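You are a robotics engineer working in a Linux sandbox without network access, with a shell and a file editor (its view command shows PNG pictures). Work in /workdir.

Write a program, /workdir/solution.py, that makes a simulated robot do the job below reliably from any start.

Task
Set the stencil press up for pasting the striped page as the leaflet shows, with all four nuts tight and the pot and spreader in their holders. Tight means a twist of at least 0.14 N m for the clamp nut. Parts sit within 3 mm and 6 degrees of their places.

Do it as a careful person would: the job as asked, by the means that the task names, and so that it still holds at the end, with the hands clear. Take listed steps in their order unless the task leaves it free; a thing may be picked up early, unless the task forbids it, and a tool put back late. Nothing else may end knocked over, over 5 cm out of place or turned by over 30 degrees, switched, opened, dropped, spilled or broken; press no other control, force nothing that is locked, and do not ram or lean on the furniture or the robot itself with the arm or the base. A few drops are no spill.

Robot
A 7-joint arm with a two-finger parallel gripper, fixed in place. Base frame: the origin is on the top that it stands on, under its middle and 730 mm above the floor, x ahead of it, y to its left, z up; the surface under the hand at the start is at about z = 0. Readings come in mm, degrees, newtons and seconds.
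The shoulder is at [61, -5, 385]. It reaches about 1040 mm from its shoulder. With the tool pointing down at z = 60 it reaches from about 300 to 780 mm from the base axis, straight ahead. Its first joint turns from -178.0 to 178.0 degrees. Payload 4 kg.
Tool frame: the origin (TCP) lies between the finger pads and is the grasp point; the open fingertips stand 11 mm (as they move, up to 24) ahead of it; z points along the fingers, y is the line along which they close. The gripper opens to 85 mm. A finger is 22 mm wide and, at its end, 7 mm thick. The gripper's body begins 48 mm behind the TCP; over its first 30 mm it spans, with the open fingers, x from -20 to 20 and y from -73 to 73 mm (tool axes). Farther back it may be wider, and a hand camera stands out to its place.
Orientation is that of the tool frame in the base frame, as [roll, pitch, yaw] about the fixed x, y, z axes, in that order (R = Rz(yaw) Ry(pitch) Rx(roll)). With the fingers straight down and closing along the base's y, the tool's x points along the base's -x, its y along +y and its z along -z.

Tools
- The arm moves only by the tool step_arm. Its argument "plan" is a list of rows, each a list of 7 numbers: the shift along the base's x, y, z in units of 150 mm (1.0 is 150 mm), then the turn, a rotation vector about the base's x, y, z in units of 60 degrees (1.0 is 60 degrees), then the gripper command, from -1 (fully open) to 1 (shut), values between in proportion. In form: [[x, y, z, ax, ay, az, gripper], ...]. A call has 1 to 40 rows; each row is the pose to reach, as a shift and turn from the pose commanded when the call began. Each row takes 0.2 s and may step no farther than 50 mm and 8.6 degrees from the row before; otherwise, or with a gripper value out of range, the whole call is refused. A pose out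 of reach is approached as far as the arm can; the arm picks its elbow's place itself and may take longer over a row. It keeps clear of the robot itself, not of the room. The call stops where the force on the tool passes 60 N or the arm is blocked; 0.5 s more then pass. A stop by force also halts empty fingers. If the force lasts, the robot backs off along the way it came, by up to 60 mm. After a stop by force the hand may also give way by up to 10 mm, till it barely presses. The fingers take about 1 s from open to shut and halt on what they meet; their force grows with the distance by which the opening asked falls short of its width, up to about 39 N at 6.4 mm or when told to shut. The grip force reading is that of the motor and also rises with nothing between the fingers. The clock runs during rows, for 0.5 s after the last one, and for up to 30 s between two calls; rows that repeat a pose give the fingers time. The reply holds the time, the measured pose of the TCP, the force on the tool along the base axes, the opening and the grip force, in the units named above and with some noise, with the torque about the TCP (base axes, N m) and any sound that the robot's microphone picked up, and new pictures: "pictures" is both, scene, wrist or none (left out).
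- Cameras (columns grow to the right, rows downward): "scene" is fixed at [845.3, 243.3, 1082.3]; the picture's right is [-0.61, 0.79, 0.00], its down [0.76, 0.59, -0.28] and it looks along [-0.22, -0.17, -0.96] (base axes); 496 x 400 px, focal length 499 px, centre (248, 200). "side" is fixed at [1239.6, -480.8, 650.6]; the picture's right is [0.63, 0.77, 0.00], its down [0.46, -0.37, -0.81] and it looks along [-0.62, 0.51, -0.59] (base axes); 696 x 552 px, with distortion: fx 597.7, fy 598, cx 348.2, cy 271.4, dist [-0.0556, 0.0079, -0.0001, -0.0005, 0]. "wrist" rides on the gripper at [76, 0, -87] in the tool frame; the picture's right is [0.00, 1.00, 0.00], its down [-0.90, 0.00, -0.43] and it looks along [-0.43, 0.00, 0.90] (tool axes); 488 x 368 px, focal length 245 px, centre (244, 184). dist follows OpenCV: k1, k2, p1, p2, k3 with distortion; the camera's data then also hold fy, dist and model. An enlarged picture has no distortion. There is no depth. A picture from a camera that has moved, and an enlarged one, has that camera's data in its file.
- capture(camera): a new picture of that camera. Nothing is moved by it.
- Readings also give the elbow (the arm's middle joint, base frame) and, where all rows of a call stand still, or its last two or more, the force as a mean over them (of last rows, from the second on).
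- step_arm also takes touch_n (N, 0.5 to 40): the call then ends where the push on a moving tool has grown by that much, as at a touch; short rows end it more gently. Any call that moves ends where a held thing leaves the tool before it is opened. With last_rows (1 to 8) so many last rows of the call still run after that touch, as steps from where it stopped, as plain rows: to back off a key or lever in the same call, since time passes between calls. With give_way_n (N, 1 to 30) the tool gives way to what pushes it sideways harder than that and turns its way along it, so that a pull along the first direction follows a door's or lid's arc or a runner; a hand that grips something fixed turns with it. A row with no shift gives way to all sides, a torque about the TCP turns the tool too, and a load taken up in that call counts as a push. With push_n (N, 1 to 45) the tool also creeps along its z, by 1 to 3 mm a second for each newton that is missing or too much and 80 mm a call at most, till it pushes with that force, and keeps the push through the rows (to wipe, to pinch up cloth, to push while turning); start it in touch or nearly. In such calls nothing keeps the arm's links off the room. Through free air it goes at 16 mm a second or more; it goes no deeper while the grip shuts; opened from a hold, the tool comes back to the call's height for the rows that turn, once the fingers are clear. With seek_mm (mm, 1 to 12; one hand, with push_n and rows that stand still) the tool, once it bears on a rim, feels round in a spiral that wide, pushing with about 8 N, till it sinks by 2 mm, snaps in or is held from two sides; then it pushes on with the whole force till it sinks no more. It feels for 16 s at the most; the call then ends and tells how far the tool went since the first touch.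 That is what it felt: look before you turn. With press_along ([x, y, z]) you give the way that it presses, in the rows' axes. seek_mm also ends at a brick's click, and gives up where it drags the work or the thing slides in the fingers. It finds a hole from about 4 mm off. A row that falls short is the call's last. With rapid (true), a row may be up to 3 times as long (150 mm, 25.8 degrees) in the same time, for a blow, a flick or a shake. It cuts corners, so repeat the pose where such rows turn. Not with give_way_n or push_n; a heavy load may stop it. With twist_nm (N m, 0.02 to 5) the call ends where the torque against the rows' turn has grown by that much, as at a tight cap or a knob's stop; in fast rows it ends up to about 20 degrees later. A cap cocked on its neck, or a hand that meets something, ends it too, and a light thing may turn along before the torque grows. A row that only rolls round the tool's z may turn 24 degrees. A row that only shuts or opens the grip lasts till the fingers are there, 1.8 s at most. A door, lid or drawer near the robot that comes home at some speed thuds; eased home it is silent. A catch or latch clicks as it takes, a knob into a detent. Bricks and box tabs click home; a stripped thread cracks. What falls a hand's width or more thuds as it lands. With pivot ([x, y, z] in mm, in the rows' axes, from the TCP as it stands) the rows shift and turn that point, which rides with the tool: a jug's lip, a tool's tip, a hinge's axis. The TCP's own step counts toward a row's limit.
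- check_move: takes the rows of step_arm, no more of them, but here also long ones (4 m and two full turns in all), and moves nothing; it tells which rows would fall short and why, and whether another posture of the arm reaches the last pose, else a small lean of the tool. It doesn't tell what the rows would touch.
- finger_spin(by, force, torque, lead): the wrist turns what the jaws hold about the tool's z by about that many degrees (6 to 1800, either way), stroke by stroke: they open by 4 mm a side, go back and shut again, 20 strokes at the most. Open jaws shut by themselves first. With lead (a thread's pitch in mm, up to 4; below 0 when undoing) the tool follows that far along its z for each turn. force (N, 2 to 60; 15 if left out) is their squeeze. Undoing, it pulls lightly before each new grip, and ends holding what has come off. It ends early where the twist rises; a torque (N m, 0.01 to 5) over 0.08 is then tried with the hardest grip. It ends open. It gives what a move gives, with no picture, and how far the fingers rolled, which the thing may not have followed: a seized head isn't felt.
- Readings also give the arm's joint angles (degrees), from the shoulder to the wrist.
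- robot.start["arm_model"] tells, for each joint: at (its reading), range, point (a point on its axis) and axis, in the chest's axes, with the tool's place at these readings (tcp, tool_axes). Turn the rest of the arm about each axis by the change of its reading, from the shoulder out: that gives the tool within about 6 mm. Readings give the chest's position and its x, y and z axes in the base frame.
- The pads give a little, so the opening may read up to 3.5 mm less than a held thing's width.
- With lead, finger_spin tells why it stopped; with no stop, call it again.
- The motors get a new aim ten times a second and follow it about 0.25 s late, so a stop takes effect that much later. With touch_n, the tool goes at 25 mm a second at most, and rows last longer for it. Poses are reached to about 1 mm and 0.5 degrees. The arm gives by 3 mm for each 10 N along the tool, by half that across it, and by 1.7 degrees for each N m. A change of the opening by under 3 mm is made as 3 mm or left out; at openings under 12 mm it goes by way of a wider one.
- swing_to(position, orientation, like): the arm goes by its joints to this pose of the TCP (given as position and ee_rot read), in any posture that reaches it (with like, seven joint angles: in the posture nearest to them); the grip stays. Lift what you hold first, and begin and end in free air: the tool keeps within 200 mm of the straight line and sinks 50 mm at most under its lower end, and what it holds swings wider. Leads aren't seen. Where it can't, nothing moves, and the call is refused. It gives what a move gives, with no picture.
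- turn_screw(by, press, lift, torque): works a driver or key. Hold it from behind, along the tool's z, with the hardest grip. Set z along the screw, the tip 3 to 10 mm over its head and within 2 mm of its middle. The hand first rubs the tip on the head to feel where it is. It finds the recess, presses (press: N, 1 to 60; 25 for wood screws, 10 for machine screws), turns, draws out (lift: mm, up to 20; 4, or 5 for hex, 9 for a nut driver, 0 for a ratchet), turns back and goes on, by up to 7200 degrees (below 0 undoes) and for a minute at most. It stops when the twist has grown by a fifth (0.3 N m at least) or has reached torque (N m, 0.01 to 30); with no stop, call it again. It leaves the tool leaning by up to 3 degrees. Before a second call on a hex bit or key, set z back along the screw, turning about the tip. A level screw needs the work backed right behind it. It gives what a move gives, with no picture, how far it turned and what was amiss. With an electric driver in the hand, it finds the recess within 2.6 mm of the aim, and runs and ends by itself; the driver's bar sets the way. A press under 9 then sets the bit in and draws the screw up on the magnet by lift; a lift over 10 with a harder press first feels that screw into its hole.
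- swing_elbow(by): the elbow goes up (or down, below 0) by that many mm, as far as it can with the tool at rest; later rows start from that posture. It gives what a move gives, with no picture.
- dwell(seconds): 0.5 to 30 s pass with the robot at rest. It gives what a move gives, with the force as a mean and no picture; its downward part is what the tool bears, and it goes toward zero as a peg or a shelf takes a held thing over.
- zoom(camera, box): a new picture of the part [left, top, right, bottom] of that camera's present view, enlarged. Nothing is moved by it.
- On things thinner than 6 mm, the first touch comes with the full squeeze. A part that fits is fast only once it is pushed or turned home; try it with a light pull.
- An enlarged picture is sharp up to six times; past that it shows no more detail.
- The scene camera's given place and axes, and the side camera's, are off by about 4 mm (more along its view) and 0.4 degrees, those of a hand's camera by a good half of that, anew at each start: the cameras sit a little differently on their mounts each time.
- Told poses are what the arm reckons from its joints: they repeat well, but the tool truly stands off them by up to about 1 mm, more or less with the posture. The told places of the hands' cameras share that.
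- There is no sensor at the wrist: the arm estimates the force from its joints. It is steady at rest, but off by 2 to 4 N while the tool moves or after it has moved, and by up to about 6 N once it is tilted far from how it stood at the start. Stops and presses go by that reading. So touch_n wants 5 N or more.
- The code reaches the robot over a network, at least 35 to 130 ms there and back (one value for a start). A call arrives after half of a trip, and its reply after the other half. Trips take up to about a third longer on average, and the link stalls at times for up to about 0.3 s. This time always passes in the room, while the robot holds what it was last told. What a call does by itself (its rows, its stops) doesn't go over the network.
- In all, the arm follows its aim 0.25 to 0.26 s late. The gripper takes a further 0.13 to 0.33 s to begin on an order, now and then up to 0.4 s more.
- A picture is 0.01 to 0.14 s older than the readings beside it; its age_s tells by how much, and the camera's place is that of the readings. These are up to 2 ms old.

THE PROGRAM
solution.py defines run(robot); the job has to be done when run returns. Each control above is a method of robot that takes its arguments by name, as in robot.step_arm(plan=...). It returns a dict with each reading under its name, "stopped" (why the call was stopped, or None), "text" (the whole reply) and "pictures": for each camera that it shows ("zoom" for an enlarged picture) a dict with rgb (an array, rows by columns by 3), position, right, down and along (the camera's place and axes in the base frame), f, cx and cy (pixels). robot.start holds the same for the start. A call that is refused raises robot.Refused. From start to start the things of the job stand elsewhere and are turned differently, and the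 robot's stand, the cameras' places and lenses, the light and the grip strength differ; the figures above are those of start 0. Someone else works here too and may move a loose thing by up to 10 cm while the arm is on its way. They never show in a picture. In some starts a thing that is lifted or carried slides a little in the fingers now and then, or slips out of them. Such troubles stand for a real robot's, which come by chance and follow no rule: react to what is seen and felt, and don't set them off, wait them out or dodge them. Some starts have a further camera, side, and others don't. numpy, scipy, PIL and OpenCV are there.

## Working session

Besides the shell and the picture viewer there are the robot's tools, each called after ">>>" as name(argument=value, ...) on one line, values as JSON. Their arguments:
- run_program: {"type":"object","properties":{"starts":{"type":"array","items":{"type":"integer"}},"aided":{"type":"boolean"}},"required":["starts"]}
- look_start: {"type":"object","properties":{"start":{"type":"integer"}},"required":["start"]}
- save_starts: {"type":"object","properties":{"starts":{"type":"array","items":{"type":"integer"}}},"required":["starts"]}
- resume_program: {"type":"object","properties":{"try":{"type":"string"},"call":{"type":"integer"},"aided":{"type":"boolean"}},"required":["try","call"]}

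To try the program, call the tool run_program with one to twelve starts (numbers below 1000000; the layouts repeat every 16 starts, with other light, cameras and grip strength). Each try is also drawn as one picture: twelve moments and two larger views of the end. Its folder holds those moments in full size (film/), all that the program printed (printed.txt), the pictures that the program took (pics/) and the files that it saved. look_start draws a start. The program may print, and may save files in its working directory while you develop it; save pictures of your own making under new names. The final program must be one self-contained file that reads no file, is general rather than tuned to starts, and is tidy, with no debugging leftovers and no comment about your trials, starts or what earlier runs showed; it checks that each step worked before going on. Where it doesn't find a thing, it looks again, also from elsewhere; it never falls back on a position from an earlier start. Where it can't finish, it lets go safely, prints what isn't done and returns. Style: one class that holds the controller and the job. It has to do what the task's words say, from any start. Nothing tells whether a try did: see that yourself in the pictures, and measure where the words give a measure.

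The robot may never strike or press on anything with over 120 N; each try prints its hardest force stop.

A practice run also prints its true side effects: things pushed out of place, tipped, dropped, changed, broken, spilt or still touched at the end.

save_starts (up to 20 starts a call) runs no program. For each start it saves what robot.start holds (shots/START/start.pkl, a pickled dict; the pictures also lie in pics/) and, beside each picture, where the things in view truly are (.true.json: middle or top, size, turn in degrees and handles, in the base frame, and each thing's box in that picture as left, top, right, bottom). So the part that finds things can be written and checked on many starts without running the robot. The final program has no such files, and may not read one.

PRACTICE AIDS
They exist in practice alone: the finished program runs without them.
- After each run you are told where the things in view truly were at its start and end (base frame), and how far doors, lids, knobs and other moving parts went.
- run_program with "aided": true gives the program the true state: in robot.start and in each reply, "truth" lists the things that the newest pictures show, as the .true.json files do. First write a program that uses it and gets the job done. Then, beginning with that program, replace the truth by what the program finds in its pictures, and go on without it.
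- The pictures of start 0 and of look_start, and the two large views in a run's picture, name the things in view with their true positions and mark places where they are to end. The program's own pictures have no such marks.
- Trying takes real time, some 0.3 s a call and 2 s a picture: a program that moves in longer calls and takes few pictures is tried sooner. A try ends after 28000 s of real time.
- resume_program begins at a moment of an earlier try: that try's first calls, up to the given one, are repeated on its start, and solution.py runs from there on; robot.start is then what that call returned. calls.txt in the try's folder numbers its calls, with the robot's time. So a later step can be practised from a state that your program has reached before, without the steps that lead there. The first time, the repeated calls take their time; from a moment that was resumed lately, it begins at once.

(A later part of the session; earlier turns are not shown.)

View /workdir/runs/040_start2012/film.png

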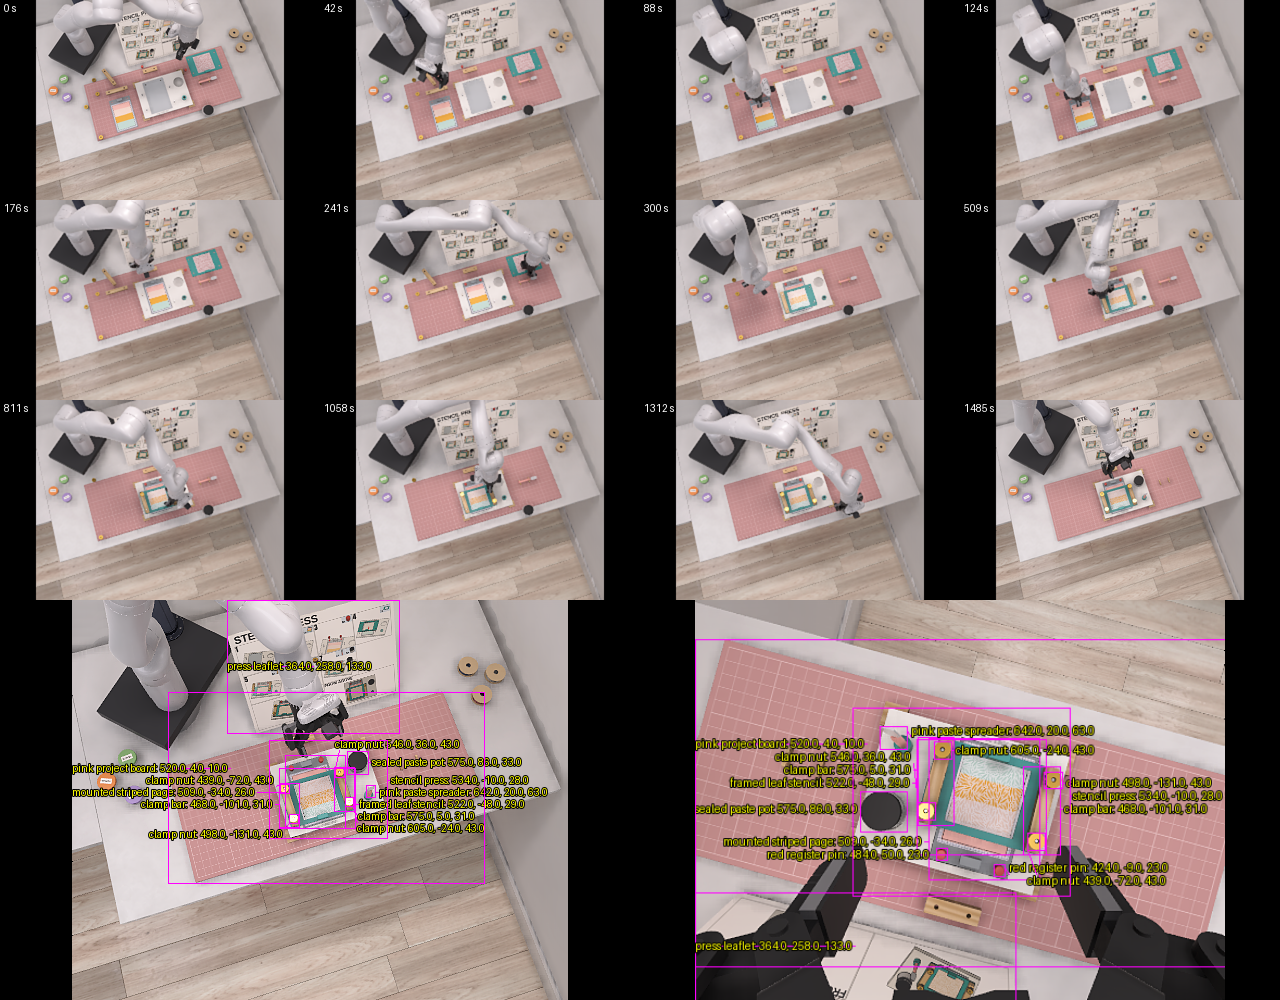

